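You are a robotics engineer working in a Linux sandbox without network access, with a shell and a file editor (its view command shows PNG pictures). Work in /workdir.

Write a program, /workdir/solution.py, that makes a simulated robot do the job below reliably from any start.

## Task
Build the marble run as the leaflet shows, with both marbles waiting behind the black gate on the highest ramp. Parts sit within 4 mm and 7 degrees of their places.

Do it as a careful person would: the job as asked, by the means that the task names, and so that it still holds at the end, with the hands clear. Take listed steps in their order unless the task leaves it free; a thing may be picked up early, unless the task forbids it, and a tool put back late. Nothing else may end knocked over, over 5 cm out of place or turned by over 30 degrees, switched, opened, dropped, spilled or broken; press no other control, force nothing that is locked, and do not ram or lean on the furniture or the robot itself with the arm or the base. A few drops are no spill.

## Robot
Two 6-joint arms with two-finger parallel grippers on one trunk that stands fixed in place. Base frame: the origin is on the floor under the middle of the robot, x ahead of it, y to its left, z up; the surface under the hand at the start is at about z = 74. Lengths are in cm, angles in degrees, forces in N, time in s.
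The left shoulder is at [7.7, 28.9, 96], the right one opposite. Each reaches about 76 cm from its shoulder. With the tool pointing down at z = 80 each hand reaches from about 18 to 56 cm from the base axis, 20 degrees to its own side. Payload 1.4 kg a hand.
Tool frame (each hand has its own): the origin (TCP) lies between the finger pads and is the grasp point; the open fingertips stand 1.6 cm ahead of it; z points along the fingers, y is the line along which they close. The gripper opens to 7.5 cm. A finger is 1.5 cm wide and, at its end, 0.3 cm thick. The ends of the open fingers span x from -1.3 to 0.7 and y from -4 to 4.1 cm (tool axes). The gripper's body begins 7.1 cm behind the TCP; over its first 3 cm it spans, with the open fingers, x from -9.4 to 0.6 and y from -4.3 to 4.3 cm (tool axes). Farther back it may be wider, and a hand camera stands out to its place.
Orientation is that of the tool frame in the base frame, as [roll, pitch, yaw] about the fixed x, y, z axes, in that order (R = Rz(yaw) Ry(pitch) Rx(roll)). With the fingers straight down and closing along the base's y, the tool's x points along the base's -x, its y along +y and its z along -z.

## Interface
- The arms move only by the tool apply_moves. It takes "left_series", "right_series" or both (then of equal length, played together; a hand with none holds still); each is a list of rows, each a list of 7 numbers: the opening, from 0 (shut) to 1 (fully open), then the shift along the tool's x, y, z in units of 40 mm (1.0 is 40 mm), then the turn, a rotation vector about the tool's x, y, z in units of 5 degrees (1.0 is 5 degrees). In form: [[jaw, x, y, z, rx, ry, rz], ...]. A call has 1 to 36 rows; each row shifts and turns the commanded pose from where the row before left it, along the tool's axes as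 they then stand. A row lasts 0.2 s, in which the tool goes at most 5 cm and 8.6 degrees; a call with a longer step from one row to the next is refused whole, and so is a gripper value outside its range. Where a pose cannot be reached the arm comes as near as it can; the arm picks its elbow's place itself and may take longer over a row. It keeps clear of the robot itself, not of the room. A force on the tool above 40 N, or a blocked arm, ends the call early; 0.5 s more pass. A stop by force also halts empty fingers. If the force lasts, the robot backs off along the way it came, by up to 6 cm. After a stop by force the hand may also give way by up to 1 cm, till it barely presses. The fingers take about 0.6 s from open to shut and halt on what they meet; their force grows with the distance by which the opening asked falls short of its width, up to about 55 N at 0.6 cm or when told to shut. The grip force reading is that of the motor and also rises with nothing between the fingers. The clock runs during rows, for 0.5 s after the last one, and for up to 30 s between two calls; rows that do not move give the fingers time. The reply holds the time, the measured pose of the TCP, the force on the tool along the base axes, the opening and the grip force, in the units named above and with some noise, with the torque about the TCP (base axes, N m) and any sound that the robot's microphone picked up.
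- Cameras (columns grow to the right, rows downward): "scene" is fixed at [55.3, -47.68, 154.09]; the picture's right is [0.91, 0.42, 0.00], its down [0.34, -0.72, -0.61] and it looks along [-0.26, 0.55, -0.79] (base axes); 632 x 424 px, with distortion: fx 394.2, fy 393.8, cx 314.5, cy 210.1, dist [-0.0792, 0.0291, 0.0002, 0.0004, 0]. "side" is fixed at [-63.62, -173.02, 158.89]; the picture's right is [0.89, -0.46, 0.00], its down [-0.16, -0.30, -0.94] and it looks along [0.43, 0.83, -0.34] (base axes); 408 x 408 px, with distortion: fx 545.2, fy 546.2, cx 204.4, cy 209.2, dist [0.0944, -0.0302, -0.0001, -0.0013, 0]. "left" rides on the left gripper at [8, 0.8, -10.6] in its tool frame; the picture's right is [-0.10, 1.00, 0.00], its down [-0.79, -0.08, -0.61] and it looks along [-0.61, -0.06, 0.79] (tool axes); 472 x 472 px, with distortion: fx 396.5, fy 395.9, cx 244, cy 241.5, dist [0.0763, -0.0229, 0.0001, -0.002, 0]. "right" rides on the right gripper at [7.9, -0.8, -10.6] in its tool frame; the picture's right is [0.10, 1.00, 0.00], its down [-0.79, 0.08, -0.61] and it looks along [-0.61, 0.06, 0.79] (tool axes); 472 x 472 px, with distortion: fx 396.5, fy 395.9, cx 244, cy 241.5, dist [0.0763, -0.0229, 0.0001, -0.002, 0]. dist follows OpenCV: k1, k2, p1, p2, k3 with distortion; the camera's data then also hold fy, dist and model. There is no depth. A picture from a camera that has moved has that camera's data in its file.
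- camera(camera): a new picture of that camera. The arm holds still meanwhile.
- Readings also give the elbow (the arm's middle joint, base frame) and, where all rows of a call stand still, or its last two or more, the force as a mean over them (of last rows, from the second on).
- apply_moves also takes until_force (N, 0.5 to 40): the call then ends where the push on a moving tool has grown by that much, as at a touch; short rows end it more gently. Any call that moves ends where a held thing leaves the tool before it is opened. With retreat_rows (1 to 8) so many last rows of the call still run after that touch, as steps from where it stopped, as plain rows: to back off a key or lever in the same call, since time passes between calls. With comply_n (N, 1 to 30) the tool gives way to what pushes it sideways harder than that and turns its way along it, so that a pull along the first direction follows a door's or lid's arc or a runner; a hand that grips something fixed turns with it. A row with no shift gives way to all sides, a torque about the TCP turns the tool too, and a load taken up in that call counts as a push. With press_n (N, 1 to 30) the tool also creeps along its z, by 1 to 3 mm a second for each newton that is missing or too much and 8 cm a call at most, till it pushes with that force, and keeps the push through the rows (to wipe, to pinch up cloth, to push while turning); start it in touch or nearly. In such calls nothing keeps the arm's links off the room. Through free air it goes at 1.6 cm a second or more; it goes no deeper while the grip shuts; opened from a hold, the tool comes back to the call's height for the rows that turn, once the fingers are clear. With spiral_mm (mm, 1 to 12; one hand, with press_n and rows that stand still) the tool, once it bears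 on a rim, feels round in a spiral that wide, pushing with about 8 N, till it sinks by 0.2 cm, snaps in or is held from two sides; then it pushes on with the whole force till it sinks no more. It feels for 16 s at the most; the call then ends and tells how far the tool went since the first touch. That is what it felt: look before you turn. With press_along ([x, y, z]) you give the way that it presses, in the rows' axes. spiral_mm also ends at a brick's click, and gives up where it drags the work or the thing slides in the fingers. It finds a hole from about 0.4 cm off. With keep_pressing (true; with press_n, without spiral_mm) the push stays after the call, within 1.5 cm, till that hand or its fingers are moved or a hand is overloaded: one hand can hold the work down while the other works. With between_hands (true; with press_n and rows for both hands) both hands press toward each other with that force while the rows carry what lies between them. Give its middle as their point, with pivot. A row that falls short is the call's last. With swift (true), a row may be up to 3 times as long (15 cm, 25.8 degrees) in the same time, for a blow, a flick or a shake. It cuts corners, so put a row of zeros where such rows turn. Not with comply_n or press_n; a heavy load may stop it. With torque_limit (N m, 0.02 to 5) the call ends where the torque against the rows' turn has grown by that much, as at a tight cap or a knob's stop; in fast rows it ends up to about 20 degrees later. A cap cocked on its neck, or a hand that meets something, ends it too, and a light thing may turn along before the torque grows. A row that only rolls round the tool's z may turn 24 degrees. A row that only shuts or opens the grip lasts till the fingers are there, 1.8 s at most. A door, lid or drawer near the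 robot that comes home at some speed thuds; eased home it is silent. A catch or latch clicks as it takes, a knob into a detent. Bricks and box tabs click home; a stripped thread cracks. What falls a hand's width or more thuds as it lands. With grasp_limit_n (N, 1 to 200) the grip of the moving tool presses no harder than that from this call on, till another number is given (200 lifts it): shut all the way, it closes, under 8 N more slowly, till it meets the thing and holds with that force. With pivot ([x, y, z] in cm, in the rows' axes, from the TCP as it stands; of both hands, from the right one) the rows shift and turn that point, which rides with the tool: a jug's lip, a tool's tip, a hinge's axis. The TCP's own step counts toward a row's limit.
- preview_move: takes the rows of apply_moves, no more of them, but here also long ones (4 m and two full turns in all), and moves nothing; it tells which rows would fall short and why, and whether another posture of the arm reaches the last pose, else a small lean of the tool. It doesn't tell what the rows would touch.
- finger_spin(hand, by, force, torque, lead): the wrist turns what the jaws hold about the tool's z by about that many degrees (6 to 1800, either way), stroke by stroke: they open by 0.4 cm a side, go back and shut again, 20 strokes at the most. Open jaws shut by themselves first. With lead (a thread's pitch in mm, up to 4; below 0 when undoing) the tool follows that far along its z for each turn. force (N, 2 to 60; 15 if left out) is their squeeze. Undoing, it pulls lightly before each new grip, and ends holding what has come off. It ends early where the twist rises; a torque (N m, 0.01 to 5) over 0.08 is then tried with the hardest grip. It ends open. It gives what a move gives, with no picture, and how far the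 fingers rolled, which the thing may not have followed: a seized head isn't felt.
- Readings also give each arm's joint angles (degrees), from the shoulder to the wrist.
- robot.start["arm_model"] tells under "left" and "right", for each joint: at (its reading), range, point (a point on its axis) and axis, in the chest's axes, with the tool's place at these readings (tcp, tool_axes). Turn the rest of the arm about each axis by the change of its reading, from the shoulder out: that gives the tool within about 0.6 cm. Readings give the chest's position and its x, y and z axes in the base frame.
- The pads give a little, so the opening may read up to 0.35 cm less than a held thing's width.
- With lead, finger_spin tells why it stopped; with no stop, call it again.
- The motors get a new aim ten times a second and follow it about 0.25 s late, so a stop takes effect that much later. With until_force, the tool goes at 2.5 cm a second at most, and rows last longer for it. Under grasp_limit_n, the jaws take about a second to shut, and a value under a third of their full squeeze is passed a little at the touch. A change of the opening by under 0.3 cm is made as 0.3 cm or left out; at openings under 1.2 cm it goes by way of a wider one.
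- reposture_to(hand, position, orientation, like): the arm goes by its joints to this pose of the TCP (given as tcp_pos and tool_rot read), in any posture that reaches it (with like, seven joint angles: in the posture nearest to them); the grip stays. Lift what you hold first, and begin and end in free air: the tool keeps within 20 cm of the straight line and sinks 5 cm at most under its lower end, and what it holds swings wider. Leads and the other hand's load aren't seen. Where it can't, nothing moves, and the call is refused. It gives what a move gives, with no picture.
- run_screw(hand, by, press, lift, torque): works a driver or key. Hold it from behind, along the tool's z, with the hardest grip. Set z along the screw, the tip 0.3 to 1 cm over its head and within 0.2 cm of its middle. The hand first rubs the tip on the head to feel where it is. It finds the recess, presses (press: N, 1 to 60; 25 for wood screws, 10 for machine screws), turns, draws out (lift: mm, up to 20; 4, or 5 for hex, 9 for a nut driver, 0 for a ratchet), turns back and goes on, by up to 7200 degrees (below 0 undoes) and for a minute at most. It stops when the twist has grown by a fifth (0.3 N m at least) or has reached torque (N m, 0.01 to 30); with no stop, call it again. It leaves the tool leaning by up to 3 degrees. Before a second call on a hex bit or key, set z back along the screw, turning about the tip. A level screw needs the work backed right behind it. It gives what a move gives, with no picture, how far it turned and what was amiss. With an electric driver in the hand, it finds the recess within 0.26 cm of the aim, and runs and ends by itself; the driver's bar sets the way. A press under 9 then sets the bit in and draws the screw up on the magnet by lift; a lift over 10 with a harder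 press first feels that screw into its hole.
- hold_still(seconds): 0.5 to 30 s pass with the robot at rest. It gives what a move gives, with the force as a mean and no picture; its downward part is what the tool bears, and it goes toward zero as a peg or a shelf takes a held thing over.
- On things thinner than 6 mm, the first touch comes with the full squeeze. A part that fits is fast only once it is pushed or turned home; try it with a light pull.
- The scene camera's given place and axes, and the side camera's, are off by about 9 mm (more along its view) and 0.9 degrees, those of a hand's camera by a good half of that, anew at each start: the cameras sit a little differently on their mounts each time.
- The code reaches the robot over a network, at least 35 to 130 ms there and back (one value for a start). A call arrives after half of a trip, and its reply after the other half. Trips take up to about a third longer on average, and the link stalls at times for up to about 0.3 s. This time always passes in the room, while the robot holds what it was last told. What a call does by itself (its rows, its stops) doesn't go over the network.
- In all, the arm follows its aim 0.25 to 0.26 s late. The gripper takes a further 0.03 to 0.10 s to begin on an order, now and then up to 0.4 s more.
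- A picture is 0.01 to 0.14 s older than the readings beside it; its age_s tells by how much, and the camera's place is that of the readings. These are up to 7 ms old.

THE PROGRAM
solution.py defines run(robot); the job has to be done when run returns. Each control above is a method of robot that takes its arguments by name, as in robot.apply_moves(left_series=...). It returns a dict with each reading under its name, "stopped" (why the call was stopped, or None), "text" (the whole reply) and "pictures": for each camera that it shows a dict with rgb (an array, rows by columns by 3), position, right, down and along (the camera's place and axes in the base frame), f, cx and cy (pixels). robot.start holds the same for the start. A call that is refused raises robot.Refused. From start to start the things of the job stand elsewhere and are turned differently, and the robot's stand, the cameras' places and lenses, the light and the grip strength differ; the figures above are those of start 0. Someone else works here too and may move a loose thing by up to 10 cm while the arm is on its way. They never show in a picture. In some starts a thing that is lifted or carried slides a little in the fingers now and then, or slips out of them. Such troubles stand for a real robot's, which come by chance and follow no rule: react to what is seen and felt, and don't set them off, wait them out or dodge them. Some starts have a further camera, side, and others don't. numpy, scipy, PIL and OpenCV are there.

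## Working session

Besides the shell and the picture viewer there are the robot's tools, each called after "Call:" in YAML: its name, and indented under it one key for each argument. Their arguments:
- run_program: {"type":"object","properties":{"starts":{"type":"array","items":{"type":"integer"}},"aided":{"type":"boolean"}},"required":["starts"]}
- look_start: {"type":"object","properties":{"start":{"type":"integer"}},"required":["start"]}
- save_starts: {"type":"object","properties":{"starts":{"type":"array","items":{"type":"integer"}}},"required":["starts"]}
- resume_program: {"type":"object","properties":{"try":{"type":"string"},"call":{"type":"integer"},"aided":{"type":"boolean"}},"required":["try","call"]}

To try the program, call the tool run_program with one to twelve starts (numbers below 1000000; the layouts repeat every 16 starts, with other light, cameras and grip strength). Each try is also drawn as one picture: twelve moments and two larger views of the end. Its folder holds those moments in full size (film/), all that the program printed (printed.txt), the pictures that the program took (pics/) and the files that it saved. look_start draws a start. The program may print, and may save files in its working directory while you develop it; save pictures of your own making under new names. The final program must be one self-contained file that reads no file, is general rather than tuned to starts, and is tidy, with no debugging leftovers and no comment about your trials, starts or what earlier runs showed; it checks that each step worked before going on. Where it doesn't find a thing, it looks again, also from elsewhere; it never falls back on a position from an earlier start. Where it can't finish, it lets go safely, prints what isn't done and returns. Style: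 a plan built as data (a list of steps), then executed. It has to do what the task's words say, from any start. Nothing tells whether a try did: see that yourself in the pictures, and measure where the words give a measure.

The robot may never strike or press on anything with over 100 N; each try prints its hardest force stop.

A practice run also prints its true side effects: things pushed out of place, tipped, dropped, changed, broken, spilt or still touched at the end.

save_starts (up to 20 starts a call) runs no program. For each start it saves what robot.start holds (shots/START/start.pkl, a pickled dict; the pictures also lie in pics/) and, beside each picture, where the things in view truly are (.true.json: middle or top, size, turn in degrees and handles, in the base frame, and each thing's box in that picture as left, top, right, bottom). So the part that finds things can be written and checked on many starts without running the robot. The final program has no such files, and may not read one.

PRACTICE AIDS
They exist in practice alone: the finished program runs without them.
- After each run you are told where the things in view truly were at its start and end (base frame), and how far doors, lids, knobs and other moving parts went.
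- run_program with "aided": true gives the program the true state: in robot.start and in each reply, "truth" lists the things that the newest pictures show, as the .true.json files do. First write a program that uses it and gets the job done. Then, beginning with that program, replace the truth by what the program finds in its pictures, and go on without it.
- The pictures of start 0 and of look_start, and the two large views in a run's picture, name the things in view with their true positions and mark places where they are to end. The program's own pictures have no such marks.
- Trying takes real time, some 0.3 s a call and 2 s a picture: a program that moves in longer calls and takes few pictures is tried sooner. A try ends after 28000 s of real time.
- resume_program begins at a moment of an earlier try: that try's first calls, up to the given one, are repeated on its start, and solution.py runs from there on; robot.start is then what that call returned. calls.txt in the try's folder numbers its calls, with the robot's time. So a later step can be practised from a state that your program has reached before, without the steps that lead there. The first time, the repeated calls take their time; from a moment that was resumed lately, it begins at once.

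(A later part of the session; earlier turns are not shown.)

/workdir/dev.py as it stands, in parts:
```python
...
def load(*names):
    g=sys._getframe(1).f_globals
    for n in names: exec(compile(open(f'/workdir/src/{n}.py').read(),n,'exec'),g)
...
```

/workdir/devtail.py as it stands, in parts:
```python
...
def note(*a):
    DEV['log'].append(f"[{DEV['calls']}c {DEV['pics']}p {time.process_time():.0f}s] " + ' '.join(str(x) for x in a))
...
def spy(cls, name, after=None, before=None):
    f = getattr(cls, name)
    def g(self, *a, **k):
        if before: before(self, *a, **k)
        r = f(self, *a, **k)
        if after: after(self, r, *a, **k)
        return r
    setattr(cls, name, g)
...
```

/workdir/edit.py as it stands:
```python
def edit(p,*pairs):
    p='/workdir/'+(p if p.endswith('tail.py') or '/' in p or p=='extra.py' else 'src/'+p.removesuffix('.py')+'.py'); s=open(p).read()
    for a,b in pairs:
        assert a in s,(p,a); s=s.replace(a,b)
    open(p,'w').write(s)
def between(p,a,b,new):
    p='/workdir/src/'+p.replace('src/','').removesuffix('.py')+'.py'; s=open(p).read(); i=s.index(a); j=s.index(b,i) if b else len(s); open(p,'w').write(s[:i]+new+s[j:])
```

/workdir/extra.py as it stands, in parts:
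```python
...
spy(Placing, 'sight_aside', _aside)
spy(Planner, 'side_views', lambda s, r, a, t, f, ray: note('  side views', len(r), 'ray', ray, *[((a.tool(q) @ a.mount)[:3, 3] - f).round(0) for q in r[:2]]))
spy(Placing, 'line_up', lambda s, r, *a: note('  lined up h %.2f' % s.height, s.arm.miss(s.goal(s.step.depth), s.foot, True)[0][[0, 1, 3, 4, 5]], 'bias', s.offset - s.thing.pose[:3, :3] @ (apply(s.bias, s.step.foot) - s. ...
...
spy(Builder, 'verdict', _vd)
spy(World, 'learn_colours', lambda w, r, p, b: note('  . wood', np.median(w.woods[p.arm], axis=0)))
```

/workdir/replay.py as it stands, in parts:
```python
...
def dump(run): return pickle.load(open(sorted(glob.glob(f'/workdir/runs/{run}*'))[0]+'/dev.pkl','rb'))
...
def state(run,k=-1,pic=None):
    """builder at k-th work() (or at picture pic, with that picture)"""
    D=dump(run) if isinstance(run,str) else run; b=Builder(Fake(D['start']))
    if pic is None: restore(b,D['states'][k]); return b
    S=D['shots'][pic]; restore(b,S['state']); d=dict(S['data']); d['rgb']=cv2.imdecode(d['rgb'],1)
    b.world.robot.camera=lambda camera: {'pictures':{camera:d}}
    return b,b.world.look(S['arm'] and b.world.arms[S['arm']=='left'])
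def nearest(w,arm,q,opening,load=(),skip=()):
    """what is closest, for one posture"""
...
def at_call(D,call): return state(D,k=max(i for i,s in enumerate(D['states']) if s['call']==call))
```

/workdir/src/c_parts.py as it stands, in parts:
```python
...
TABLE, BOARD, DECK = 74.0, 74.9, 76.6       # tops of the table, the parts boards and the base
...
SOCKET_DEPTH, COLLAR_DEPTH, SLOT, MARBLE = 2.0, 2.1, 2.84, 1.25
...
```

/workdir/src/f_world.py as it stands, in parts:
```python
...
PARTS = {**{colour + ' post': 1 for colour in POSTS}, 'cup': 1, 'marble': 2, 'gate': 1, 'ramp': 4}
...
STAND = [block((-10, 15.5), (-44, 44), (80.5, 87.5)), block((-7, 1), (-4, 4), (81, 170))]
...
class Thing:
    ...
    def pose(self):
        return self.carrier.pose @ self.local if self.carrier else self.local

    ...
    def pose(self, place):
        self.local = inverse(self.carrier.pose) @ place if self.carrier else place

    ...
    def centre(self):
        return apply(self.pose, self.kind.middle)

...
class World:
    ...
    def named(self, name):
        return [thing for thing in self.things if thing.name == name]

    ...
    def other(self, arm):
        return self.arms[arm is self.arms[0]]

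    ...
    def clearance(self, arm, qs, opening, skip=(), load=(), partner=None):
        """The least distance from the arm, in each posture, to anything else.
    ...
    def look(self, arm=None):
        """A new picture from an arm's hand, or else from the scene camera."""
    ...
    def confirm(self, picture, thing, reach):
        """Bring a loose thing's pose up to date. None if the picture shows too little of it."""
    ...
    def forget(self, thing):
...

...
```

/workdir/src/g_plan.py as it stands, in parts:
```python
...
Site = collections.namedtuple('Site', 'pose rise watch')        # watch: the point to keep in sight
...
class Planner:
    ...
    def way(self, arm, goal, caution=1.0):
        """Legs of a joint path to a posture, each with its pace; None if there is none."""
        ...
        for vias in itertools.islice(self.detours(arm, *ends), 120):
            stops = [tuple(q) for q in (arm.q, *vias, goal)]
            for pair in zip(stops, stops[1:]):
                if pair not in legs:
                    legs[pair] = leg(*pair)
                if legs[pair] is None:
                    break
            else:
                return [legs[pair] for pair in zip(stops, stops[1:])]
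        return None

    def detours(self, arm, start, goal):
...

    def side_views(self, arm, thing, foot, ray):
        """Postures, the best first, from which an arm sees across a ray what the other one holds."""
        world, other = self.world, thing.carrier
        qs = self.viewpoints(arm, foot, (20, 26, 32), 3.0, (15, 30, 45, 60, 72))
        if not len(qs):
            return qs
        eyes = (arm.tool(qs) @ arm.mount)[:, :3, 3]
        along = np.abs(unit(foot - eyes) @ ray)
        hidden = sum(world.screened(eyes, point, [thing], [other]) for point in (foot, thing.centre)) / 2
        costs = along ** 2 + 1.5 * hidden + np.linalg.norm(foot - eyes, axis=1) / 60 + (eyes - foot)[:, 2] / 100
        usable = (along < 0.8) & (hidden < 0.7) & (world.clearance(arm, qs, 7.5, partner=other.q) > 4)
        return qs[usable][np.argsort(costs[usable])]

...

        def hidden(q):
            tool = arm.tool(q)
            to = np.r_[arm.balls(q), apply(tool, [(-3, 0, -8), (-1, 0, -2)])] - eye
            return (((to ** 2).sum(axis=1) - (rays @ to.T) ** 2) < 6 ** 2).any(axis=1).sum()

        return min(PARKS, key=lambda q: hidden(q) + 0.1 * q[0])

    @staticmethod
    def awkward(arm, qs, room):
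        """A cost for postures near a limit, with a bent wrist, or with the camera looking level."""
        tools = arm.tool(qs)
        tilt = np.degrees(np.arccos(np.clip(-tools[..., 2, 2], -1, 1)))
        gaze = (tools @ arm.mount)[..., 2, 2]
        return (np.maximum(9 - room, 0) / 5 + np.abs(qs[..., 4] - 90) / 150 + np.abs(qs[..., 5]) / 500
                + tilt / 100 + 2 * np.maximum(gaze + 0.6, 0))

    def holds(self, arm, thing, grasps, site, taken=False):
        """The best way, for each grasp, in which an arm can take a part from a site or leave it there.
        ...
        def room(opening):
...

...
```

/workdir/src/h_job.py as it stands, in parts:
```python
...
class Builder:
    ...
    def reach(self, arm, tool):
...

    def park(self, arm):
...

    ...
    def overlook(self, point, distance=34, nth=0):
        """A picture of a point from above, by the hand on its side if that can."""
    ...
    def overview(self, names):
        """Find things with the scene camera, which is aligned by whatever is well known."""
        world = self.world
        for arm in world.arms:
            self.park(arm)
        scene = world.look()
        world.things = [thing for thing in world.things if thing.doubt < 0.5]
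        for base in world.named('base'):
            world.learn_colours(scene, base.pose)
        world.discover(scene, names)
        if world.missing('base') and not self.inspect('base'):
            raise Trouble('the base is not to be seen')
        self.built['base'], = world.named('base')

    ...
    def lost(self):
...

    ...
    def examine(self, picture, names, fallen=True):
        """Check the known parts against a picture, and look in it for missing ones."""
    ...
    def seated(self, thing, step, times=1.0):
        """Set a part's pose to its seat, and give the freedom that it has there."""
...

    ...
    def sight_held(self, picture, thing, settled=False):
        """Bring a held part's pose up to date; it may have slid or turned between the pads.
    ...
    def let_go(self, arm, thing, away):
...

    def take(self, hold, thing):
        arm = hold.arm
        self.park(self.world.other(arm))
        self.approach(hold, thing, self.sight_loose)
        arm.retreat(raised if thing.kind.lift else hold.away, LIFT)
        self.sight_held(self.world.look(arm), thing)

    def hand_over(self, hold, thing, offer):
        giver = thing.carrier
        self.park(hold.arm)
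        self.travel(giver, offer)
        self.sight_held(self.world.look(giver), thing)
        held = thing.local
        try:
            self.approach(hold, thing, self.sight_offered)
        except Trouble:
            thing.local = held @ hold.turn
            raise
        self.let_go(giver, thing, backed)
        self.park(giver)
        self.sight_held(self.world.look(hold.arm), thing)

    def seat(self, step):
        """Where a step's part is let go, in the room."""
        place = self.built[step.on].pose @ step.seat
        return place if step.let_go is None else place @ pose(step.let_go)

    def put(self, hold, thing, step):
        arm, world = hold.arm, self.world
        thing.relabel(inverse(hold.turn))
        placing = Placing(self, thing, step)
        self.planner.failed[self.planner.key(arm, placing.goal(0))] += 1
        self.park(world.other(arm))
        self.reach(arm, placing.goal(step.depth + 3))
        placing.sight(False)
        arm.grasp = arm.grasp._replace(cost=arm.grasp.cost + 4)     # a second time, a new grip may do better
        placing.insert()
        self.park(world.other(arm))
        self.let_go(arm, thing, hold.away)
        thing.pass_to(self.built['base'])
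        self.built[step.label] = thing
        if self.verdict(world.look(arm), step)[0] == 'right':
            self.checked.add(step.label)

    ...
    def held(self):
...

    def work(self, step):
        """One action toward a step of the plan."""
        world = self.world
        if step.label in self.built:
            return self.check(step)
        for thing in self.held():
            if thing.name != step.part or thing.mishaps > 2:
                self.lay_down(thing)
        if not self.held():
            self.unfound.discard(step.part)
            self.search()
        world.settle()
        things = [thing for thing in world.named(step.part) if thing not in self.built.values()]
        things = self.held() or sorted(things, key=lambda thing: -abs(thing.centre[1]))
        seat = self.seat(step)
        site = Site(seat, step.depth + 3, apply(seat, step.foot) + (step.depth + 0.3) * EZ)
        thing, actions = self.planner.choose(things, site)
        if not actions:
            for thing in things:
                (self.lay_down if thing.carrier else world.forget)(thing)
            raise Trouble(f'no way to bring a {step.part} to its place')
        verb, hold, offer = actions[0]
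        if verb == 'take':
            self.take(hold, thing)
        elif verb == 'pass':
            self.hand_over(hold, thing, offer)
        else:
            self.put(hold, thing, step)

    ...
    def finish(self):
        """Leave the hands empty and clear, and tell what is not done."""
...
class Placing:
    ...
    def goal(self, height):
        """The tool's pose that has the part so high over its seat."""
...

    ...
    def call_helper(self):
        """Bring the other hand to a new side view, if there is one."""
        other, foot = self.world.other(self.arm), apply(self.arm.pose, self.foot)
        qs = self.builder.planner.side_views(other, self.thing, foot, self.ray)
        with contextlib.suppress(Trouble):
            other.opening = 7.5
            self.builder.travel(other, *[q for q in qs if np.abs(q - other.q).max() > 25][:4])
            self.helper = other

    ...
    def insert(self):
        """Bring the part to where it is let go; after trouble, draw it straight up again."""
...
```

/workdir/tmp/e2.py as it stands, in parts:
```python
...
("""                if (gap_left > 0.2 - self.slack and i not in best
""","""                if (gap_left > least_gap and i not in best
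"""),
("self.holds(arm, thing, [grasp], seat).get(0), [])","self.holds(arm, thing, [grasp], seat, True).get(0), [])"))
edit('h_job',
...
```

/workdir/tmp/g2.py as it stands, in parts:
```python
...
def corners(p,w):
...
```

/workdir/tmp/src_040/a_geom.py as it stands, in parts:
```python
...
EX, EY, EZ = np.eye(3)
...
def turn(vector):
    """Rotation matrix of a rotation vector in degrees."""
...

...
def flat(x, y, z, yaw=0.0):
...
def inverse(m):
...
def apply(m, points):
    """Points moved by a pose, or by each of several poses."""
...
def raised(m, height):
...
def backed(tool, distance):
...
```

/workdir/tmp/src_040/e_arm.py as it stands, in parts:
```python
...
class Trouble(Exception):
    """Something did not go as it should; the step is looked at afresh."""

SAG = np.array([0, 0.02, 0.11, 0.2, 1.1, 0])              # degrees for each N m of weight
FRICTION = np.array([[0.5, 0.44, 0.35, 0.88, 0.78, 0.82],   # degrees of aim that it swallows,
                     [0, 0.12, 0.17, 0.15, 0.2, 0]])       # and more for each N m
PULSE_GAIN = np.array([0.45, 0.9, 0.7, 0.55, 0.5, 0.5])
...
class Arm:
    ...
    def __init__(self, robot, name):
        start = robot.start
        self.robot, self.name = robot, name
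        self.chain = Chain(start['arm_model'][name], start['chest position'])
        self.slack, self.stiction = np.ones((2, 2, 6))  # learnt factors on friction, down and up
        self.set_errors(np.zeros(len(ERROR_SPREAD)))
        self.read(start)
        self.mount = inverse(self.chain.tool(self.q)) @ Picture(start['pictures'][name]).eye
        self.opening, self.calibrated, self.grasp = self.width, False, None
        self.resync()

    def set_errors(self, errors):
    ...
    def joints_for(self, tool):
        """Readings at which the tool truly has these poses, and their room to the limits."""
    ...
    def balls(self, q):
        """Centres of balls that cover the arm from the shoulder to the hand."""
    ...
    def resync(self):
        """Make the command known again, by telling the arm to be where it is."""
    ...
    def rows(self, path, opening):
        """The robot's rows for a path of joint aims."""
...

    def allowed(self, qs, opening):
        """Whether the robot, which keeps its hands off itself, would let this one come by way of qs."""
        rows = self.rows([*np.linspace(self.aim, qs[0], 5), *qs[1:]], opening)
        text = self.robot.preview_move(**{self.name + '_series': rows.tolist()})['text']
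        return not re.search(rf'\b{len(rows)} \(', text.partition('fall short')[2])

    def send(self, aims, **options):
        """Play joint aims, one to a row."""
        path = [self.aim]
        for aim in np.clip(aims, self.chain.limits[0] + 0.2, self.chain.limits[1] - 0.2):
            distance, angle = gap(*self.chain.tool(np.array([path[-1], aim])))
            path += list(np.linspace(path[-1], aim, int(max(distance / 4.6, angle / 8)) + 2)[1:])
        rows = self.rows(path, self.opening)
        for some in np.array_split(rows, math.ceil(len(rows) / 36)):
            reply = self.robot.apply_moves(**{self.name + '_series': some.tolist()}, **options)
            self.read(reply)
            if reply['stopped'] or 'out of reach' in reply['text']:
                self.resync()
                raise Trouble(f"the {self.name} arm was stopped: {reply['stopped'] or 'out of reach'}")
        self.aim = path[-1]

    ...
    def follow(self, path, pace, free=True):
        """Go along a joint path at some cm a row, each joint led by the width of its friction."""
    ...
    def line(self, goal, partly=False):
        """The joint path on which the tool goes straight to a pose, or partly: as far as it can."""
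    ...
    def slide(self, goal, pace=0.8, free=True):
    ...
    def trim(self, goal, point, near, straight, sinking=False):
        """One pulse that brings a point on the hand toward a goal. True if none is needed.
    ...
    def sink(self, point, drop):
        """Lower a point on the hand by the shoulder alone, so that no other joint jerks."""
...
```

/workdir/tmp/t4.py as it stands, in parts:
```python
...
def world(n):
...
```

```bash
cd /workdir; python3 score.py 043_start12 043_start13 043_start143; ./st 043; ./lg 043_start142 "WORK blue" | cut -c1-330 | head -24; cat src/d_chain.py
```

```text
043_start129 cup 1.3| post 0.2 0.2 0.2 0.2| ramp 0.2/0 0.2/0 0.2/0 0.2/0| gate 0.4/0t4| marble 3.0 1.1 WORST 3.0
043_start130 cup 0.7| post 0.2 0.2 0.2 0.2| ramp 0.5/0 0.5/0 0.5/0 0.5/0| gate 1.2/0t4| marble 2.2 1.1 WORST 2.2
043_start131 cup 1.6| post 0.5t180 0.5 0.5 0.5| ramp 0.3/0 0.3/1 0.3/0 1.0/0| gate 0.8/0t4| marble 2.0 2.8 WORST 2.8
043_start134 cup 1.4| post 0.9 0.9 0.1 0.1| ramp 0.8/0 0.6/1 0.6/0 0.6/0| gate 0.3/0t4| marble 0.6 0.9 WORST 1.4
043_start136 cup 0.9| post 0.2 0.2 0.2 0.2| ramp 0.3/0 0.3/0 0.3/0 0.3/0| gate 0.3/0t4| marble 1.3 1.2 WORST 1.3
043_start138 cup 0.8| post 0.7 0.4 0.7 0.7| ramp 0.3/0 0.7/0 0.7/0 0.7/0| gate 0.4/0t4| marble 2.5 1.5 WORST 2.5
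043_start143 cup 1.0| post 0.5 1.0 0.5 0.5| ramp 1.4/0 0.9/0 0.6/0 0.5/0| gate 0.8/0t4| marble 3.4 3.5 WORST 3.5
043_start129 tries: cup:2 gate:3 | troubles 0 stops 0 forget 0 [515c 206p 205s] end, robot time 1105.0
043_start130 tries: gate:4 | troubles 2 stops 0 forget 0 [433c 160p 168s] end, robot time 986.4
043_start131 tries: green:2 | troubles 0 stops 0 forget 0 [544c 208p 208s] end, robot time 1232.8
043_start134 tries: gate:7 | troubles 0 stops 0 forget 0 [562c 236p 181s] end, robot time 1123.7
043_start136 tries: | troubles 0 stops 0 forget 0 [427c 147p 145s] end, robot time 960.4
043_start138 tries: gate:2 | troubles 1 stops 0 forget 1 [456c 170p 162s] end, robot time 1010.1
043_start142 tries: | troubles 20 stops 19 forget 0 [195c 57p 186s] end, robot time 464.4
043_start143 tries: | troubles 0 stops 0 forget 0 [525c 205p 177s] end, robot time 1085.2
[97c 41p 171s] WORK blue post
[97c 41p 172s] route blue post [47.67 -24.06 77.81] ['take right 1.3 [.5 . 2.] [-.6 . -.8]', 'put right 1.2 [.5 . 2.] [-.6 . -.8]']
[100c 42p 173s] loose blue post [47.8 -23.64 77.78] .63/102 [.11 -.11 .09 .02 .06 .32]
[102c 43p 173s] loose blue post [47.8 -23.55 77.79] .83/102 [.08 -.1 .05 -.12 -.82 .03]
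[105c 43p 174s] grip right 0 1.92
[107c 44p 174s] held by right .84/81 [-.02 . .02 .2 .76 .01]
[107c 44p 174s] WORK blue post
[107c 44p 174s] route blue post [47.72 -23.64 81.91] ['put right 1.3 [.6 . 2.] [-.7 -. -.8]']
[112c 45p 175s] side views 24 ray [.46 .72 -.53] [-21. 12. 8.] [-21. 12. 8.]
[126c 53p 178s] lined up h 2.66 [-.03 .03 .01 -.23 -.58] bias [-.04 -.03 .02] TRUE [6.16 -.87 3.6] yaw 0 tilt 0 err [-.08 -.03 -.02]
[131c 55p 178s] pressed to 1.10: h 1.02 F [-3.2 -1.9 -.6] slid [.03 -.05 -.58] TRUE [6. -.99 1.9] yaw -1 tilt 0 err [-. -.02 .03]
[135c 57p 179s] pressed to -.40: h -.01 F [-2.8 -1.7 -.7] slid [.03 -.05 -.58] TRUE [6. -.99 .9] yaw -1 tilt 0 err [-. -.04 .02]
[135c 57p 179s] entered h -.01 TRUE [6. -.99 .9] yaw -1 tilt 0 err [-. -.04 .02]
[137c 57p 180s] STOP apply_moves None t: 392.2 | left_tcp_pos: [44.27, 9.84, 94.7] | left_tool_rot: [122.7, 27.6, 104.1] | left_wrist_force: [-.4, -.1, -4.8] | left_wrist_torque: [.01, -.15, .0] | lef
[137c 57p 180s] resync left
[138c 57p 180s] TROUBLE the left arm was stopped: out of reach
[139c 57p 180s] grip right 0 1.92
[139c 57p 180s] WORK blue post
[139c 57p 181s] route blue post [51.05 5.13 77.47] ['pass left 4.4 [.3 . 2.1] [-.3 . -.9]', 'put left .4 [.3 . 2.1] [-.3 . -.9]']
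[140c 57p 181s] STOP apply_moves None t: 396.0 | left_tcp_pos: [44.24, 9.89, 94.63] | left_tool_rot: [123.0, 27.5, 104.2] | left_wrist_force: [-.9, .5, -3.9] | left_wrist_torque: [-.02, -.08, -.04] | 
[140c 57p 181s] resync left
[141c 57p 181s] TROUBLE the left arm was stopped: out of reach
[142c 57p 181s] grip right 0 1.92
[142c 57p 181s] WORK blue post
# ---------------------------------------------------------------- kinematics

JOINTS = [0, 1, 3, 4, 5, 6]               # the six readings that belong to real joints
DOWN = np.diag([-1.0, 1.0, -1.0])


def about(axis, degrees):
    """Rotation matrices about one of the three axes."""
    angle = np.radians(degrees)
    i, j = (axis + 1) % 3, (axis + 2) % 3
    m = np.zeros(np.shape(angle) + (3, 3))
    m[..., axis, axis] = 1
    m[..., i, i] = m[..., j, j] = np.cos(angle)
    m[..., j, i] = np.sin(angle)
    m[..., i, j] = -np.sin(angle)
    return m


class Chain:
    """An arm's geometry: a turning foot, three parallel joints, and a wrist that swings and rolls."""

    def __init__(self, model, chest):
        point = np.array(model['point'])[JOINTS] + chest
        at = np.array(model['at'])[JOINTS]
        self.limits = np.array(model['range'])[JOINTS].T
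        self.hand = model['axis'][0][2]
        self.foot = np.r_[point[0, :2], point[1, 2]]
        heading = about(2, self.hand * at[0])
        upper, fore, wrist = np.diff(point[1:5], axis=0) @ heading
        down = about(1, at[1:4].sum())[:, 2]
        self.offset = (point[1] - point[0]) @ heading[:, 0]
        self.lengths = np.linalg.norm(upper), np.linalg.norm(fore), wrist @ down
        self.kink = math.degrees(math.atan2(fore[0], fore[2])) - at[1] - at[2]
        self.tip = np.zeros(3)
        bare = self.tool(at)
        self.tip = (model['tcp'] + np.asarray(chest) - bare[:3, 3]) @ bare[:3, :3]

    def links(self, q):
        """For joint angles: shoulder, elbow, wrist, hand pivot; the joints' axes; the tool's pose."""
        q = np.asarray(q, float)
        heading = about(2, self.hand * q[..., 0])
        pitches = np.cumsum(q[..., 1:4], axis=-1) + (0, self.kink, 0)
        points = [self.foot + self.offset * heading[..., 0]]
        for i, length in enumerate(self.lengths):
            frame = heading @ about(1, pitches[..., i])
            points.append(points[-1] + length * frame[..., 2])
        axes = frame @ about(0, self.hand * (q[..., 4] - 90)) @ about(2, self.hand * q[..., 5])
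        tool = np.zeros(q.shape[:-1] + (4, 4))
        tool[..., :3, :3], tool[..., :3, 3], tool[..., 3, 3] = axes, points[-1] + axes @ self.tip, 1
        pins = [self.hand * heading[..., 2], *[heading[..., 1]] * 3,
                self.hand * frame[..., 0], self.hand * axes[..., 2]]
        return np.stack(points, axis=-2), np.stack(pins, axis=-2), tool

    def tool(self, q):
        return self.links(q)[2]

    def slopes(self, q, point):
        """Shift (cm) and turn (degrees) of a point on the hand for one degree of each joint."""
        points, pins, _ = self.links(q)
        centres = np.r_[[self.foot], points, points[-1:]]
        return np.r_[np.radians(np.cross(pins, point - centres)).T, pins.T]

    def torques(self, q):
        """Roughly what the arm's own weight puts on each joint, in N m."""
        points, pins, tool = self.links(q)
        palm = tool[..., :3, 3] + tool[..., :3, :3] @ (-4, 0, -9)
        shoulder, elbow, wrist, pivot = np.moveaxis(points, -2, 0)
        masses = [(1, 1.0, (shoulder + elbow) / 2), (2, 1.0, (elbow + wrist) / 2),
                  (3, 0.8, pivot), (5, 0.7, palm)]
        out = np.zeros(np.shape(q))
        for joint, centre in enumerate([shoulder, elbow, wrist, pivot, pivot], 1):
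            lever = sum(kg * (place - centre) for last, kg, place in masses if last >= joint)
            out[..., joint] = 0.0981 * (pins[..., joint, :] * np.cross(lever, -EZ)).sum(axis=-1)
        return out

    def solve(self, tool):
        """Joint angles for tool poses, elbow up, and how many degrees they are from any limit."""
        upper, fore, wrist = self.lengths
        pivot = tool[..., :3, 3] - tool[..., :3, :3] @ self.tip - self.foot
        heading = np.degrees(np.arctan2(pivot[..., 1], pivot[..., 0]))
        m = about(2, -heading) @ tool[..., :3, :3]
        pitch = np.arctan2(m[..., 0, 2], m[..., 2, 2]) % (2 * np.pi)
        out = np.hypot(pivot[..., 0], pivot[..., 1]) - self.offset - wrist * np.sin(pitch)
        up = pivot[..., 2] - wrist * np.cos(pitch)
        stretch = (out ** 2 + up ** 2 - upper ** 2 - fore ** 2) / (2 * upper * fore)
        bend = np.arccos(np.clip(stretch, -1, 1))
        lean = np.arctan2(out, up) - np.arctan2(fore * np.sin(bend), upper + fore * np.cos(bend))
        lean, bend, pitch = np.degrees([lean, bend, pitch])
        elbow = bend - self.kink
        q = np.stack([self.hand * heading, lean, elbow, pitch - lean - elbow,
                      90 - self.hand * np.degrees(np.arcsin(np.clip(m[..., 1, 2], -1, 1))),
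                      self.hand * np.degrees(np.arctan2(m[..., 1, 0], m[..., 1, 1]))], axis=-1)
        return q, np.where(stretch < 1, self.room(q), -9)

    def room(self, q):
        """Degrees to the nearest limit: a joint's end, a straight elbow, or the hand over the foot."""
        room = np.minimum(q - self.limits[0], self.limits[1] - q).min(axis=-1)
        pitches = np.radians(np.cumsum(q[..., 1:4], axis=-1) + (0, self.kink, 0))
        out = self.offset + np.sin(pitches) @ self.lengths
        bend = np.radians(np.maximum(q[..., 2] + self.kink, 0))
        spare = (math.cos(math.radians(4)) - np.cos(bend / 2)) * sum(self.lengths[:2])
        return np.min([room, 3 * spare, 2 * (out - 4)], axis=0)
```

```bash
cd /workdir && grep -m2 STOP runs/043_start142/log.txt | cut -c1-700; sed -n 130,143p runs/043_start142/calls.txt | cut -c1-260; cat > tmp/c7.py <<'E'
from replay import *
D=dump('043_start142')
b=at_call(D,139); w=b.world; L=w.arms[1]
print(L.chain.limits)
print('q',L.q,'aim',L.aim,L.chain.room(L.q))
for s in D['sends']:
    if s[0]=='left' and 108<s[-1]<140: print(s[-1],s[1],'->',s[4])
for q in (b.parks[L],):
    legs=b.planner.way(L,q)
    for p,_ in legs: print(p[0],p[-1],len(p))
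print(L.balls(L.q).round(0)); print(L.pose[:3].round(2))
E
python3 tmp/c7.py
```

```text
[137c 57p 180s] STOP apply_moves None t: 392.2 | left_tcp_pos: [44.27, 9.84, 94.7] | left_tool_rot: [122.7, 27.6, 104.1] | left_wrist_force: [-0.4, -0.1, -4.8] | left_wrist_torque: [0.01, -0.15, 0.0] | left_grip_width: 7.5 | left_grasp_force: 0.0 | left_joint angles: [43.4, 9.4, 0.0, 125.4, -8.9, 125.1, -35.5] | left_elbow: [10.58, 25.69, 121.99] | left 
[140c 57p 181s] STOP apply_moves None t: 396.0 | left_tcp_pos: [44.24, 9.89, 94.63] | left_tool_rot: [123.0, 27.5, 104.2] | left_wrist_force: [-0.9, 0.5, -3.9] | left_wrist_torque: [-0.02, -0.08, -0.04] | left_grip_width: 7.5 | left_grasp_force: 0.0 | left_joint angles: [43.4, 9.4, 0.0, 125.4, -8.7, 125.0, -35.5] | left_elbow: [10.61, 25.69, 122.0] | lef
130 381.7 s camera
131 382.0 s camera
132 384.9 s apply_moves
133 385.9 s apply_moves
134 386.0 s camera
135 386.2 s camera
136 390.2 s apply_moves
137 392.2 s apply_moves
138 393.0 s reposture_to
139 394.2 s apply_moves
140 396.0 s apply_moves
141 396.8 s reposture_to
142 398.0 s apply_moves
143 399.4 s apply_moves
[[-148.  -88.    2.  -88.    2. -118.]
 [ 173.  118.  175.   88.  178.  118.]]
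q [ 43.51   9.43 125.45  -8.68 125.1  -35.5 ] aim [ 43.43   9.38 125.42  -8.89 125.1  -35.5 ] 49.55220326324972
113 [-14.56  -9.89  64.34  74.94  90.28   0.31] -> [ -3.66 -12.22 112.23  44.84  97.58  25.5 ]
114 [ -3.66 -12.22 112.23  44.84  97.58  25.5 ] -> [ 58.26  11.4  142.74 -23.98 134.79 -33.4 ]
115 [ 58.26  11.4  142.74 -23.98 134.79 -33.4 ] -> [ 51.02  23.52 136.76 -34.28 129.41 -39.7 ]
136 [ 51.02  23.52 136.76 -34.28 129.41 -39.7 ] -> [ 50.81  11.51 132.84 -18.48 129.3  -39.8 ]
[ 43.51   9.43 125.45  -8.68 125.1  -35.5 ] [-15. -10.  65.  75.  90.   0.] 32
[[  8.  28. 107.]
 [  9.  27. 114.]
 [ 10.  26. 122.]
 [ 14.  22. 119.]
 [ 18.  19. 115.]
 [ 22.  15. 112.]
 [ 26.  12. 109.]
 [ 30.   8. 104.]
 [ 33.   6. 108.]
 [ 35.   7. 102.]]
[[-0.23  0.45  0.86 43.72]
 [ 0.86  0.51 -0.03 10.95]
 [-0.46  0.73 -0.5  93.94]]
```

```bash
cd /workdir && grep -m1 STOP runs/043_start142/log.txt | cut -c300-; python3 - <<'E'
import sys; sys.path.insert(0,'/workdir')
from replay import *
D=dump('043_start142')
b=at_call(D,139); w=b.world; R,L=w.arms
print('R',R.q,R.pose[:3].round(2)); print(R.balls(R.q).round(0).tolist())
print(nearest(w,L,L.q,7.5))
p=b.planner.way(L,b.parks[L])[0][0]
print(w.clearance(L,p,7.5,partner=R.q).round(1))
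print(w.clearance(L,p,7.5).round(1))
E
ls runs/043_start142/film
```

```text
25.1, -35.5] | left_elbow: [10.58, 25.69, 121.99] | left 
R [ 34.91  50.98  80.31   9.21  79.6  -10.2 ] [[-0.46 -0.8   0.39 50.72]
 [-0.6   0.6   0.52  4.67]
 [-0.65  0.   -0.76 79.49]]
[[14.0, -24.0, 103.0], [19.0, -20.0, 108.0], [24.0, -17.0, 113.0], [29.0, -14.0, 110.0], [33.0, -10.0, 107.0], [38.0, -7.0, 104.0], [42.0, -4.0, 101.0], [46.0, -1.0, 95.0], [49.0, 1.0, 98.0], [48.0, 1.0, 91.0]]
([(6.0, 'base arm'), (6.0, 'base hand'), (6.0, 'blue post arm')], 1.3)
[1.3 1.1 1.3 2.1 3.1 3.5 4.5 5.5 6.  6.  6.  6.  6.  6.  6.  6.  6.  6.  6.  6.  6.  6.  6.  6.  6.  6.  6.  6.  6.  5.5 4.7 4. ]
[6.  6.  6.  6.  6.  6.  6.  6.  6.  6.  6.  6.  6.  6.  6.  6.  6.  6.  6.  6.  6.  6.  6.  6.  6.  6.  6.  6.  6.  5.5 4.7 4. ]
00_0s.png
01_14s.png
02_48s.png
03_78s.png
04_96s.png
05_122s.png
06_156s.png
07_205s.png
08_281s.png
09_353s.png
10_414s.png
11_464s.png
```

```bash
cd /workdir && grep -h -i "short" runs/036*/log.txt runs/037*/log.txt runs/037*/printed.txt 2>/dev/null | cut -c1-420 | sed -n '1,3p;20,22p'; cat tmp/x13.py | head -40
```

```text
[42c 15p 2s] right hand would fall short: row 7, 8, 9, 10, 11, 12, 13, 14, 15 (row 7: the arm would meet the robot's body; short by 0.8 cm and 0.0 degrees; no clear posture reaches the last pose from here)
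[42c 15p 2s] 15 right hand would fall short: row 7, 8, 9, 10, 11, 12, 13, 14, 15 (row 7: the arm would meet the robot's body; short by 0.8 cm and 0.0 degrees; no clear posture reaches the last pose from here)
def run(robot):
    b = Builder(robot); w = b.world; step = STEPS['gate']; thing, = b.held(); arm = thing.carrier
    seat = b.seat(step); site = Site(seat, step.depth + 3, apply(seat, step.foot) + (step.depth + 0.3) * EZ)
    _, actions = b.planner.choose([thing], site); hold = actions[0][1]
    thing.relabel(inverse(hold.turn)); P = Placing(b, thing, step); b.park(w.other(arm)); b.reach(arm, P.goal(step.depth + 3)); P.sight(False)
    mouth = step.depth
    def off():
        S = b.seat(step); return (S[:3, :3].T @ (apply(arm.pose, P.foot) - S[:3, 3]) - (0, 0, mouth)).round(2)
    for ox, oy in [(0, .08), (0, -.08), (.08, 0), (-.08, 0), (0, 0), (.08, .08), (-.08, -.08), (.08, -.08), (-.08, .08), (0, .15), (0, -.15), (0.15, 0)]:
        P.offset = b.seat(step)[:3, :3] @ (ox, oy, 0)
        q, _ = arm.joints_for(P.goal(mouth)); q[1] += HOVER / arm.chain.slopes(q, apply(P.goal(mouth), P.foot))[2, 1]
        arm.slide(arm.tool(q), 0.6); P.line_up(mouth, True); o1 = off()
        arm.sink(P.foot, max(P.height - mouth + 0.35, 0.1)); P.sight(); o2 = off(); n = DEV['pics']
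        P.press(mouth - 1.0); o3 = off()
        note('EXP', (ox, oy), 'lined', o1, 'sunk', o2, 'pic', n, 'pressed', o3)
        arm.slide(P.goal(mouth + 1.6), 0.6); P.sight()
```

```bash
cd /workdir && grep -h "" runs/037*/log.txt | grep -v "would fall short" | cut -c1-260 | head -12; grep -h "" runs/036*/log.txt | grep -i "reach\|row" | cut -c1-260 | head -5; ls -t tmp/x*.py | head; grep -l preview tmp/*.py
```

```text
[42c 15p 2s] 28 -15 -20 least dx 2.4 guard there 1.6 clear -0.8
[43c 15p 2s] 28 -15 0 least dx 2.4 guard there 2.7 clear 0.0
[44c 15p 2s] 28 -15 20 least dx 3.0 guard there 2.9 clear -0.5
[45c 15p 2s] 28 0 -20 least dx 2.4 guard there 2.7 clear 0.1
[46c 15p 2s] 28 0 0 least dx 2.4 guard there 2.8 clear 0.1
[47c 15p 2s] 28 0 20 least dx 6.0 guard there 4.2 clear -2.3
[48c 15p 2s] 28 15 -20 least dx 2.4 guard there 2.7 clear 0.0
[49c 15p 2s] 28 15 0 least dx 3.0 guard there 3.1 clear -0.4
[50c 15p 2s] 28 15 20 least dx 6.0 guard there 2.4 clear -2.7
[51c 15p 2s] 35 -15 -20 least dx 2.4 guard there 2.5 clear -0.2
[52c 15p 2s] 35 -15 0 least dx 1.8 guard there 2.4 clear -0.2
[53c 15p 2s] 35 -15 20 least dx 2.4 guard there 2.9 clear -0.2
[42c 15p 2s] right hand would fall short: row 7, 8, 9, 10, 11, 12, 13, 14, 15 (row 7: the arm would meet the robot's body; short by 0.8 cm and 0.0 degrees; no clear posture reaches the last pose from here)
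tmp/x13.py
tmp/x12.py
tmp/x7.py
tmp/x2.py
tmp/x1.py
tmp/x1a.py
tmp/x1.py
tmp/x12.py
tmp/x2.py
tmp/x7.py
```

```bash
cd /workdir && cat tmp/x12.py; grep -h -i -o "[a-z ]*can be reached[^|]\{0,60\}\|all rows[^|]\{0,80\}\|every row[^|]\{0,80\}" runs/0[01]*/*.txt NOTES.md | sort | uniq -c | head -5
```

```text
def run(robot):
    b = Builder(robot); w = b.world; arm = w.arms[0]; C = np.array([17.2, -13.4, 75.25]); shown = False
    for op in (3.2,):
      for rho in (28, 35, 42, 49):
        for lean in (-15, 0, 15):
          for yaw in (-20, 0, 20):
            z = np.array([-np.sin(np.radians(rho)), 0, -np.cos(np.radians(rho))]); x = -EY
            R = turn(yaw * EZ) @ np.c_[x, np.cross(z, x), z] @ turn(lean * EY)
            dxs = np.array([6, 3, 2.4, 1.8, 1.4, 1.0, 0.6, 0.3, 0, -0.3, -0.6, -1.0])
            T = np.array([pose(C + dx * EX + (4 * EZ if dx > 5 else 0), R) @ pose((0.1, 0, -1.3)) for dx in dxs]); q, room = arm.joints_for(T)
            rows = arm.rows([*np.linspace(arm.aim, q[0], 5), *q[1:]], op)
            text = robot.preview_move(right_series=rows.tolist())['text']
            if not shown: note(len(rows), text[:900]); shown = True
            bad = [int(k) for k in re.findall(r'\d+', text.partition('fall short')[2].partition('(')[0])]
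            last = [dx for k, dx in enumerate(dxs) if k + 4 not in bad]
            dots, _ = hand_dots(op); w.daring = 5; k = list(dxs).index(min(last)) if last else 0
            note(rho, lean, yaw, 'least dx', min(last, default=None), 'guard there %.1f' % GUARDED[0][0].distance(apply(arm.chain.tool(q[k]), dots)).min(), 'clear %.1f' % w.clearance(arm, q[8:9], op)[0])
      1 every row is in reach', 'truth', 'pictures']) every row is in reach
```

```bash
cd /workdir && cat > tmp/e3.py <<'E'
from edit import *
between('e_arm','    def allowed(self','    def send(self','''    def refused(self, qs, opening):
        """For each of a row of postures, whether the robot would stop short of it to keep clear of itself."""
        try:
            reply = self.robot.preview_move(**{self.name + '_series': self.rows([self.aim, *qs], opening).tolist()})
        except self.robot.Refused:
            return [True] * len(qs)
        short = re.findall(r'\\d+', reply['text'].partition('fall short')[2].partition('(')[0])
        return [str(row + 1) in short for row in range(len(qs))]

''')
edit('e_arm',
("""        self.opening, self.calibrated, self.grasp = self.width, False, None
""","""        self.opening, self.calibrated, self.grasp = self.width, False, None
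        self.wary = False                               # whether the robot has stopped it before
"""),
("""                self.resync()
                raise Trouble(f"the {self.name} arm was stopped""","""                self.wary |= not reply['stopped']
                self.resync()
                raise Trouble(f"the {self.name} arm was stopped"""))
edit('g_plan',
("""            else:
                return [legs[pair] for pair in zip(stops, stops[1:])]
""","""            else:
                qs = [q for a, b in zip(stops, stops[1:]) for q in np.linspace(a, b, 10)[1:]]
                if not (arm.wary and any(arm.refused(qs, opening))):
                    return [legs[pair] for pair in zip(stops, stops[1:])]
"""),
("""                if (gap_left > least_gap and i not in best
                        and (not self.world.daring or arm.allowed(qs[k, 2::-1], opening))):
""","""                way = [*np.linspace(arm.aim, qs[k, 2], 5), *qs[k, 1::-1]]
                if gap_left > least_gap and i not in best and not (self.world.daring and arm.refused(way, opening)[-1]):
"""),
('''    def side_views(self, arm, thing, foot, ray):
        """Postures, the best first, from which an arm sees across a ray what the other one holds."""
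''','''    def side_views(self, arm, thing, foot, ray, seated):
        """Postures, the best first, from which an arm sees across a ray what the other one holds.

        They leave that one room to go on to the posture seated.
        """
'''),
("""        usable = (along < 0.8) & (hidden < 0.7) & (world.clearance(arm, qs, 7.5, partner=other.q) > 4)
""","""        gaps = np.minimum(*(world.clearance(arm, qs, 7.5, partner=q) for q in (other.q, seated)))
        usable = (along < 0.8) & (hidden < 0.7) & (gaps > 4)
"""))
edit('h_job',
("""self.thing, foot, self.ray)
""","""self.thing, foot, self.ray, self.arm.joints_for(self.goal(0))[0])
"""),
("""        placing.insert()
        self.park(world.other(arm))
""","""        placing.insert()
        with contextlib.suppress(Trouble):
            self.park(world.other(arm))
"""))
edit('extra.py',("lambda s, r, a, t, f, ray: note('  side","lambda s, r, a, t, f, ray, q: note('  side"))
E
python3 tmp/e3.py; grep -n "def finish" -A14 src/h_job.py; grep -n "def lay_down" -A10 src/h_job.py
```

```text
524:    def finish(self):
525-        """Leave the hands empty and clear, and tell what is not done."""
526-        chores = [(self.lay_down, thing) for thing in self.held()]
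527-        for chore, item in chores + [(self.park, arm) for arm in self.world.arms]:
528-            try:
529-                chore(item)
530-            except Trouble as trouble:
531-                print(trouble)
532-        undone = [step.label for step in PLAN if step.label not in self.checked]
533-        print('Not done: ' + ', '.join(undone) if undone else 'The marble run is built.')
534-
535-
536-class Placing:
537-    """A held part on its way into its seat, steered by the hand's camera.
538-
449:    def lay_down(self, thing):
450-        """Free a hand by laying its part on a free place."""
451-        arm, (place, away) = thing.carrier, self.planner.resting_site(thing)
452-        tool = place @ inverse(thing.local)
453-        self.park(self.world.other(arm))
454-        self.reach(arm, raised(tool, LIFT))
455-        arm.slide(tool, 0.6)
456-        self.let_go(arm, thing, away)
457-        self.world.forget(thing)
458-
459-    # -- the course of the job
```

```bash
cd /workdir && cat > tmp/e4.py <<'E'
from edit import *
between('h_job','    def finish(self):','        undone = [','''    def finish(self):
        """Leave the hands empty and clear, and tell what is not done."""
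        for chore in (self.lay_down, self.lay_down, self.set_down):
            for thing in self.held():
                with reporting():
                    chore(thing)
        for arm in self.world.arms * 2:
            with reporting():
                self.park(arm)
''')
edit('h_job',
("""    # -- the course of the job
""",'''    def set_down(self, thing):
        """Free a hand that can go nowhere else, as low as it can sink."""
        arm = thing.carrier
        path = arm.line(raised(arm.pose, TABLE - arm.pose[2, 3]), True)
        gaps = self.world.clearance(arm, path, arm.width, (), apply(thing.local, thing.kind.dots))
        free = np.cumprod(gaps > 0.3).sum()
        if free > 1:
            arm.follow(path[:free], 0.9)
        self.let_go(arm, thing, raised)

    # -- the course of the job
'''),
("""        with contextlib.suppress(Trouble):
            self.park(world.other(arm))
""","""        with reporting():
            self.park(world.other(arm))
"""))
edit('e_arm',
("""

SAG = np""",'''

@contextlib.contextmanager
def reporting():
    """Tell of trouble, and go on."""
    try:
        yield
    except Trouble as trouble:
        print(trouble)


SAG = np'''))
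E
python3 tmp/e4.py; python3 view.py 035_start12 2 1.0 7:none 9:none 2>&1 | tail -3; ./lg 035_start12 | cut -c1-150 | head -12; python3 - <<'E'
import json,glob
for t in json.load(open('/workdir/shots/12/pics/000_scene.true.json'))['things']: print(t['name'],t['centre'],t['yaw'],end='; ')
E
```

```text
7; None
9; left
[41c 15p 34s] WORK cup
[61c 24p 43s] route cup [32.57 -25.91 76.33] ['take right 1.5 [-.2 . 2.3] [. . -1.]', 'put right .9 [-.2 . 2.3] [. . -1.]']
[65c 25p 44s] loose cup [32.66 -25.56 76.23] .75/164 [.09 .34 -.1 .16 .21 -.]
[67c 26p 45s] loose cup [32.66 -25.5 76.27] .76/164 [-. . . .13 .24 -.]
[69c 26p 45s] grip right 0 5.82
[71c 27p 45s] held by right .65/154 [.01 . -.02 -.13 .09 -.]
[71c 27p 45s] WORK cup
[71c 27p 46s] route cup [32.34 -25.63 80.71] ['put right .9 [-.3 -. 2.3] [-. -. -1.]']
[80c 31p 48s] lined up h 1.16 [.01 -.01 -.4 -.44 -.19] bias [. . -.] TRUE [5.67 6.46 2.6] yaw -21 tilt 1 err [-.07 -.01 -.04]
[84c 32p 48s] pressed to -.58: h -.05 F [.6 1.5 -.6] slid [. -. .] TRUE [6.12 6.67 1.4] yaw -21 tilt 0 err [-.1 -.01 -.05]
[85c 32p 48s] grip right 7.5 7.5
[87c 33p 48s] CHECK cup right .71/407/0.7 .69/147/0.9 .66/156/1.0 [.05 .06 -.01 -.22 -.14 -.] TRUE [6.12 6.67 1.4] yaw -22 tilt 0 err [-.12 -.07 .]
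marble run base [36.3, -6.2, 75.5] -168.0; catch cup [32.6, -25.5, 76.3] -96.0; red post [46.1, -26.4, 83.2] -96.0; wooden ramp [24.5, 16.9, 78.4] -68.0; yellow post [45.3, -33.8, 81.4] -96.0; wooden ramp [30.5, 19.3, 78.4] -68.0; green post [40.1, -25.8, 79.6] -96.0; wooden ramp [36.4, 21.7, 78.4] -68.0; blue post [39.4, -33.2, 77.8] -96.0; wooden ramp [41.0, 25.2, 78.1] 111.0; start gate [31.8, -33.5, 76.7] -96.0; glass marble [17.2, -13.4, 75.2] -176.0; glass marble [24.7, -30.7, 76.3] -96.0; ramp board [32.7, 20.2, 75.6] -68.0; post board [34.7, -29.2, 75.1] -96.0; marble run leaflet [68.0, -6.0, 87.3] -73.0; 
```

View /workdir/tmp/m.png

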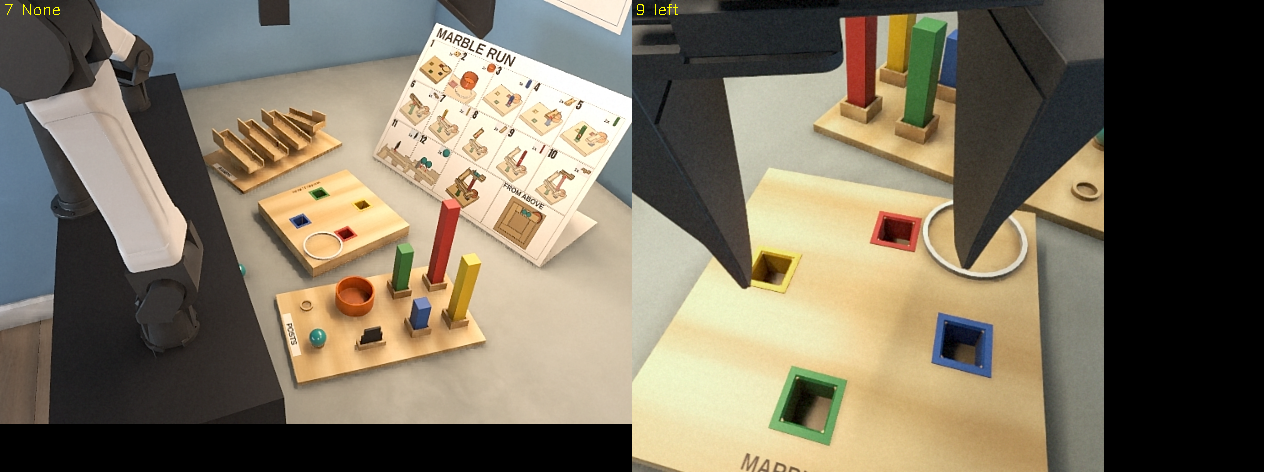

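```bash
cd /workdir && cat > tmp/e5.py <<'E'
from edit import *
edit('g_plan',
('''    @staticmethod
    def key(arm, tool):''','''    def cornered(self, marble):
        """Whether a marble lies where neither hand can get round it."""
        self.slack, self.world.daring = 0.0, 0.0
        site = Site(marble.pose, 0, marble.centre)
        return not any(self.holds(arm, marble, marble.kind.grasps, site) for arm in self.world.arms)

    def stroke(self, post, marble):
        """Poses, about a marble's place, in which a held post comes down, pushes it into the open and leaves."""
        world, arm, kind = self.world, post.carrier, post.kind
        spot, options = pose(marble.centre), []
        for heading, distance in itertools.product(range(0, 360, 10), (5, 7, 9)):
            course = apply(spot @ flat(0, 0, 0, heading), np.outer(np.linspace(0, distance, 6), EX))
            gaps = np.min([thing.kind.distance(apply(inverse(thing.pose), course - 0.7 * EZ))
                           for thing in world.things if thing not in (post, marble)], axis=0)
            room = min(gaps[-1], STAND[0].distance(course[-1] + 8 * EZ) - 2.5)
            if room > 3 and gaps[1:].min() > MARBLE:
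                options.append((0.1 * distance - room, heading, distance))
        for (_, heading, distance), lean in itertools.product(sorted(options), (35, -35, 50, -50, 20, -20, 0)):
            leaning = pose(axes=turn(lean * EX)) @ pose((0, 0, kind.corners[:, 2].max() - 0.8))
            leaning = raised(leaning, 0.5 - MARBLE - apply(leaning, kind.corners)[:, 2].min())
            start, end = (flat(0, 0, 0, heading) @ pose((x - MARBLE - 1) * EX) @ leaning for x in (-0.9, distance))
            places = np.array([backed(start, -5), start, end, backed(end, -5)])
            if STAND[0].distance(apply(spot @ places, kind.dots)).min() < 1.2:
                continue
            for same in kind.same:
                qs, room = arm.joints_for(spot @ places @ same @ inverse(post.local))
                path = np.concatenate([np.linspace(a, b, 4) for a, b in zip(qs, qs[1:])])
                if (room.min() > 4 and world.clearance(arm, path, arm.width, [marble]).min() > 1.2
                        and world.clearance(arm, path, arm.width, [marble], apply(post.local, kind.dots)).min() > 0.3):
                    return places @ same
        return None

    @staticmethod
    def key(arm, tool):'''))
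edit('h_job',
('''        self.sight_held(self.world.look(arm), thing)

    def hand_over(''','''        self.sight_held(self.world.look(arm), thing)

    def rake(self, post, marble):
        """Use a held post to push a marble out of a corner, if it can get behind it."""
        world, arm, places = self.world, post.carrier, self.planner.stroke(post, marble)
        if places is None:
            return

        def tool(place):
            return pose(marble.centre) @ place @ inverse(post.local)

        self.reach(arm, tool(places[0]))
        picture = world.look(arm)
        self.sight_held(picture, post)
        if any(world.confirm(picture, marble, reach) for reach in (0.5, 1.6)):
            arm.slide(tool(places[1]), 0.6)
            for _ in range(3):
                arm.trim(tool(places[1]), post.local[:3, 3], 0.2, 1.5)
            arm.slide(tool(places[2]), 0.25)
            arm.slide(tool(places[3]), 0.6)
        world.forget(marble)

    def hand_over('''),
('''        if verb == 'take':
            self.take(hold, thing)
''','''        if verb == 'take':
            self.take(hold, thing)
            for marble in world.named('marble') if 'post' in thing.name else ():
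                if self.planner.cornered(marble):
                    self.rake(thing, marble)
'''),
('''        world = self.world
        for name in self.lost():
            if name in world.last_seen:
''','''        world = self.world
        for thing in list(world.things):
            if thing.name in PARTS and thing.doubt > 0.6 and thing in world.things:
                self.examine(self.overlook(thing.centre, 30), [], False)
        for name in self.lost():
            if name in world.last_seen:
'''))
edit('extra.py',("spy(World, 'learn_colours'","""spy(Planner, 'stroke', lambda p, r, t, m: note('stroke', t.name, m.centre, None if r is None else (r[1][:3, 3], r[1][:3, 2], r[2][:3, 3] - r[1][:3, 3])))
spy(World, 'learn_colours'"""))
E
python3 tmp/e5.py; cat > tmp/c8.py <<'E'
from replay import *
import time
D=dump('035_start12')
for i,S in enumerate(D['states']):
    b=state(D,k=i); w=b.world
    if b.held() and 'post' in b.held()[0].name:
        t=b.held()[0]
        for m in w.named('marble'):
            t0=time.time(); c=b.planner.cornered(m); r=b.planner.stroke(t,m) if c else None
            print(S['call'],t.name,t.carrier.name,m.centre.round(1),c,None if r is None else (r[1][:3,3].round(1),r[1][:3,2].round(2),(r[2]-r[1])[:3,3].round(1)),'%.1f s'%(time.time()-t0))
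for run in ('038_start112','043_start136','043_start131','042_start123','043_start138','042_start119'):
    D=dump(run); b=state(D,k=8); print(run,[(m.centre.round(1),m.doubt,b.planner.cornered(m)) for m in b.world.named('marble')])
E
python3 tmp/c8.py
```

```text
Traceback (most recent call last):
  File "/workdir/tmp/c8.py", line 1, in <module>
    from replay import *
  File "/workdir/replay.py", line 2, in <module>
    load('a_geom','b_vision','c_parts','d_chain','e_arm','f_world','g_plan','h_job')
    ~~~~^^^^^^^^^^^^^^^^^^^^^^^^^^^^^^^^^^^^^^^^^^^^^^^^^^^^^^^^^^^^^^^^^^^^^^^^^^^^
  File "/workdir/dev.py", line 9, in load
    for n in names: exec(compile(open(f'/workdir/src/{n}.py').read(),n,'exec'),g)
                    ~~~~^^^^^^^^^^^^^^^^^^^^^^^^^^^^^^^^^^^^^^^^^^^^^^^^^^^^^^^^^
  File "e_arm", line 7, in <module>
    def dump(run): return pickle.load(open(sorted(glob.glob(f'/workdir/runs/{run}*'))[0]+'/dev.pkl','rb'))
     ^^^^^^^^^^
NameError: name 'contextlib' is not defined. Did you forget to import 'contextlib'?
```

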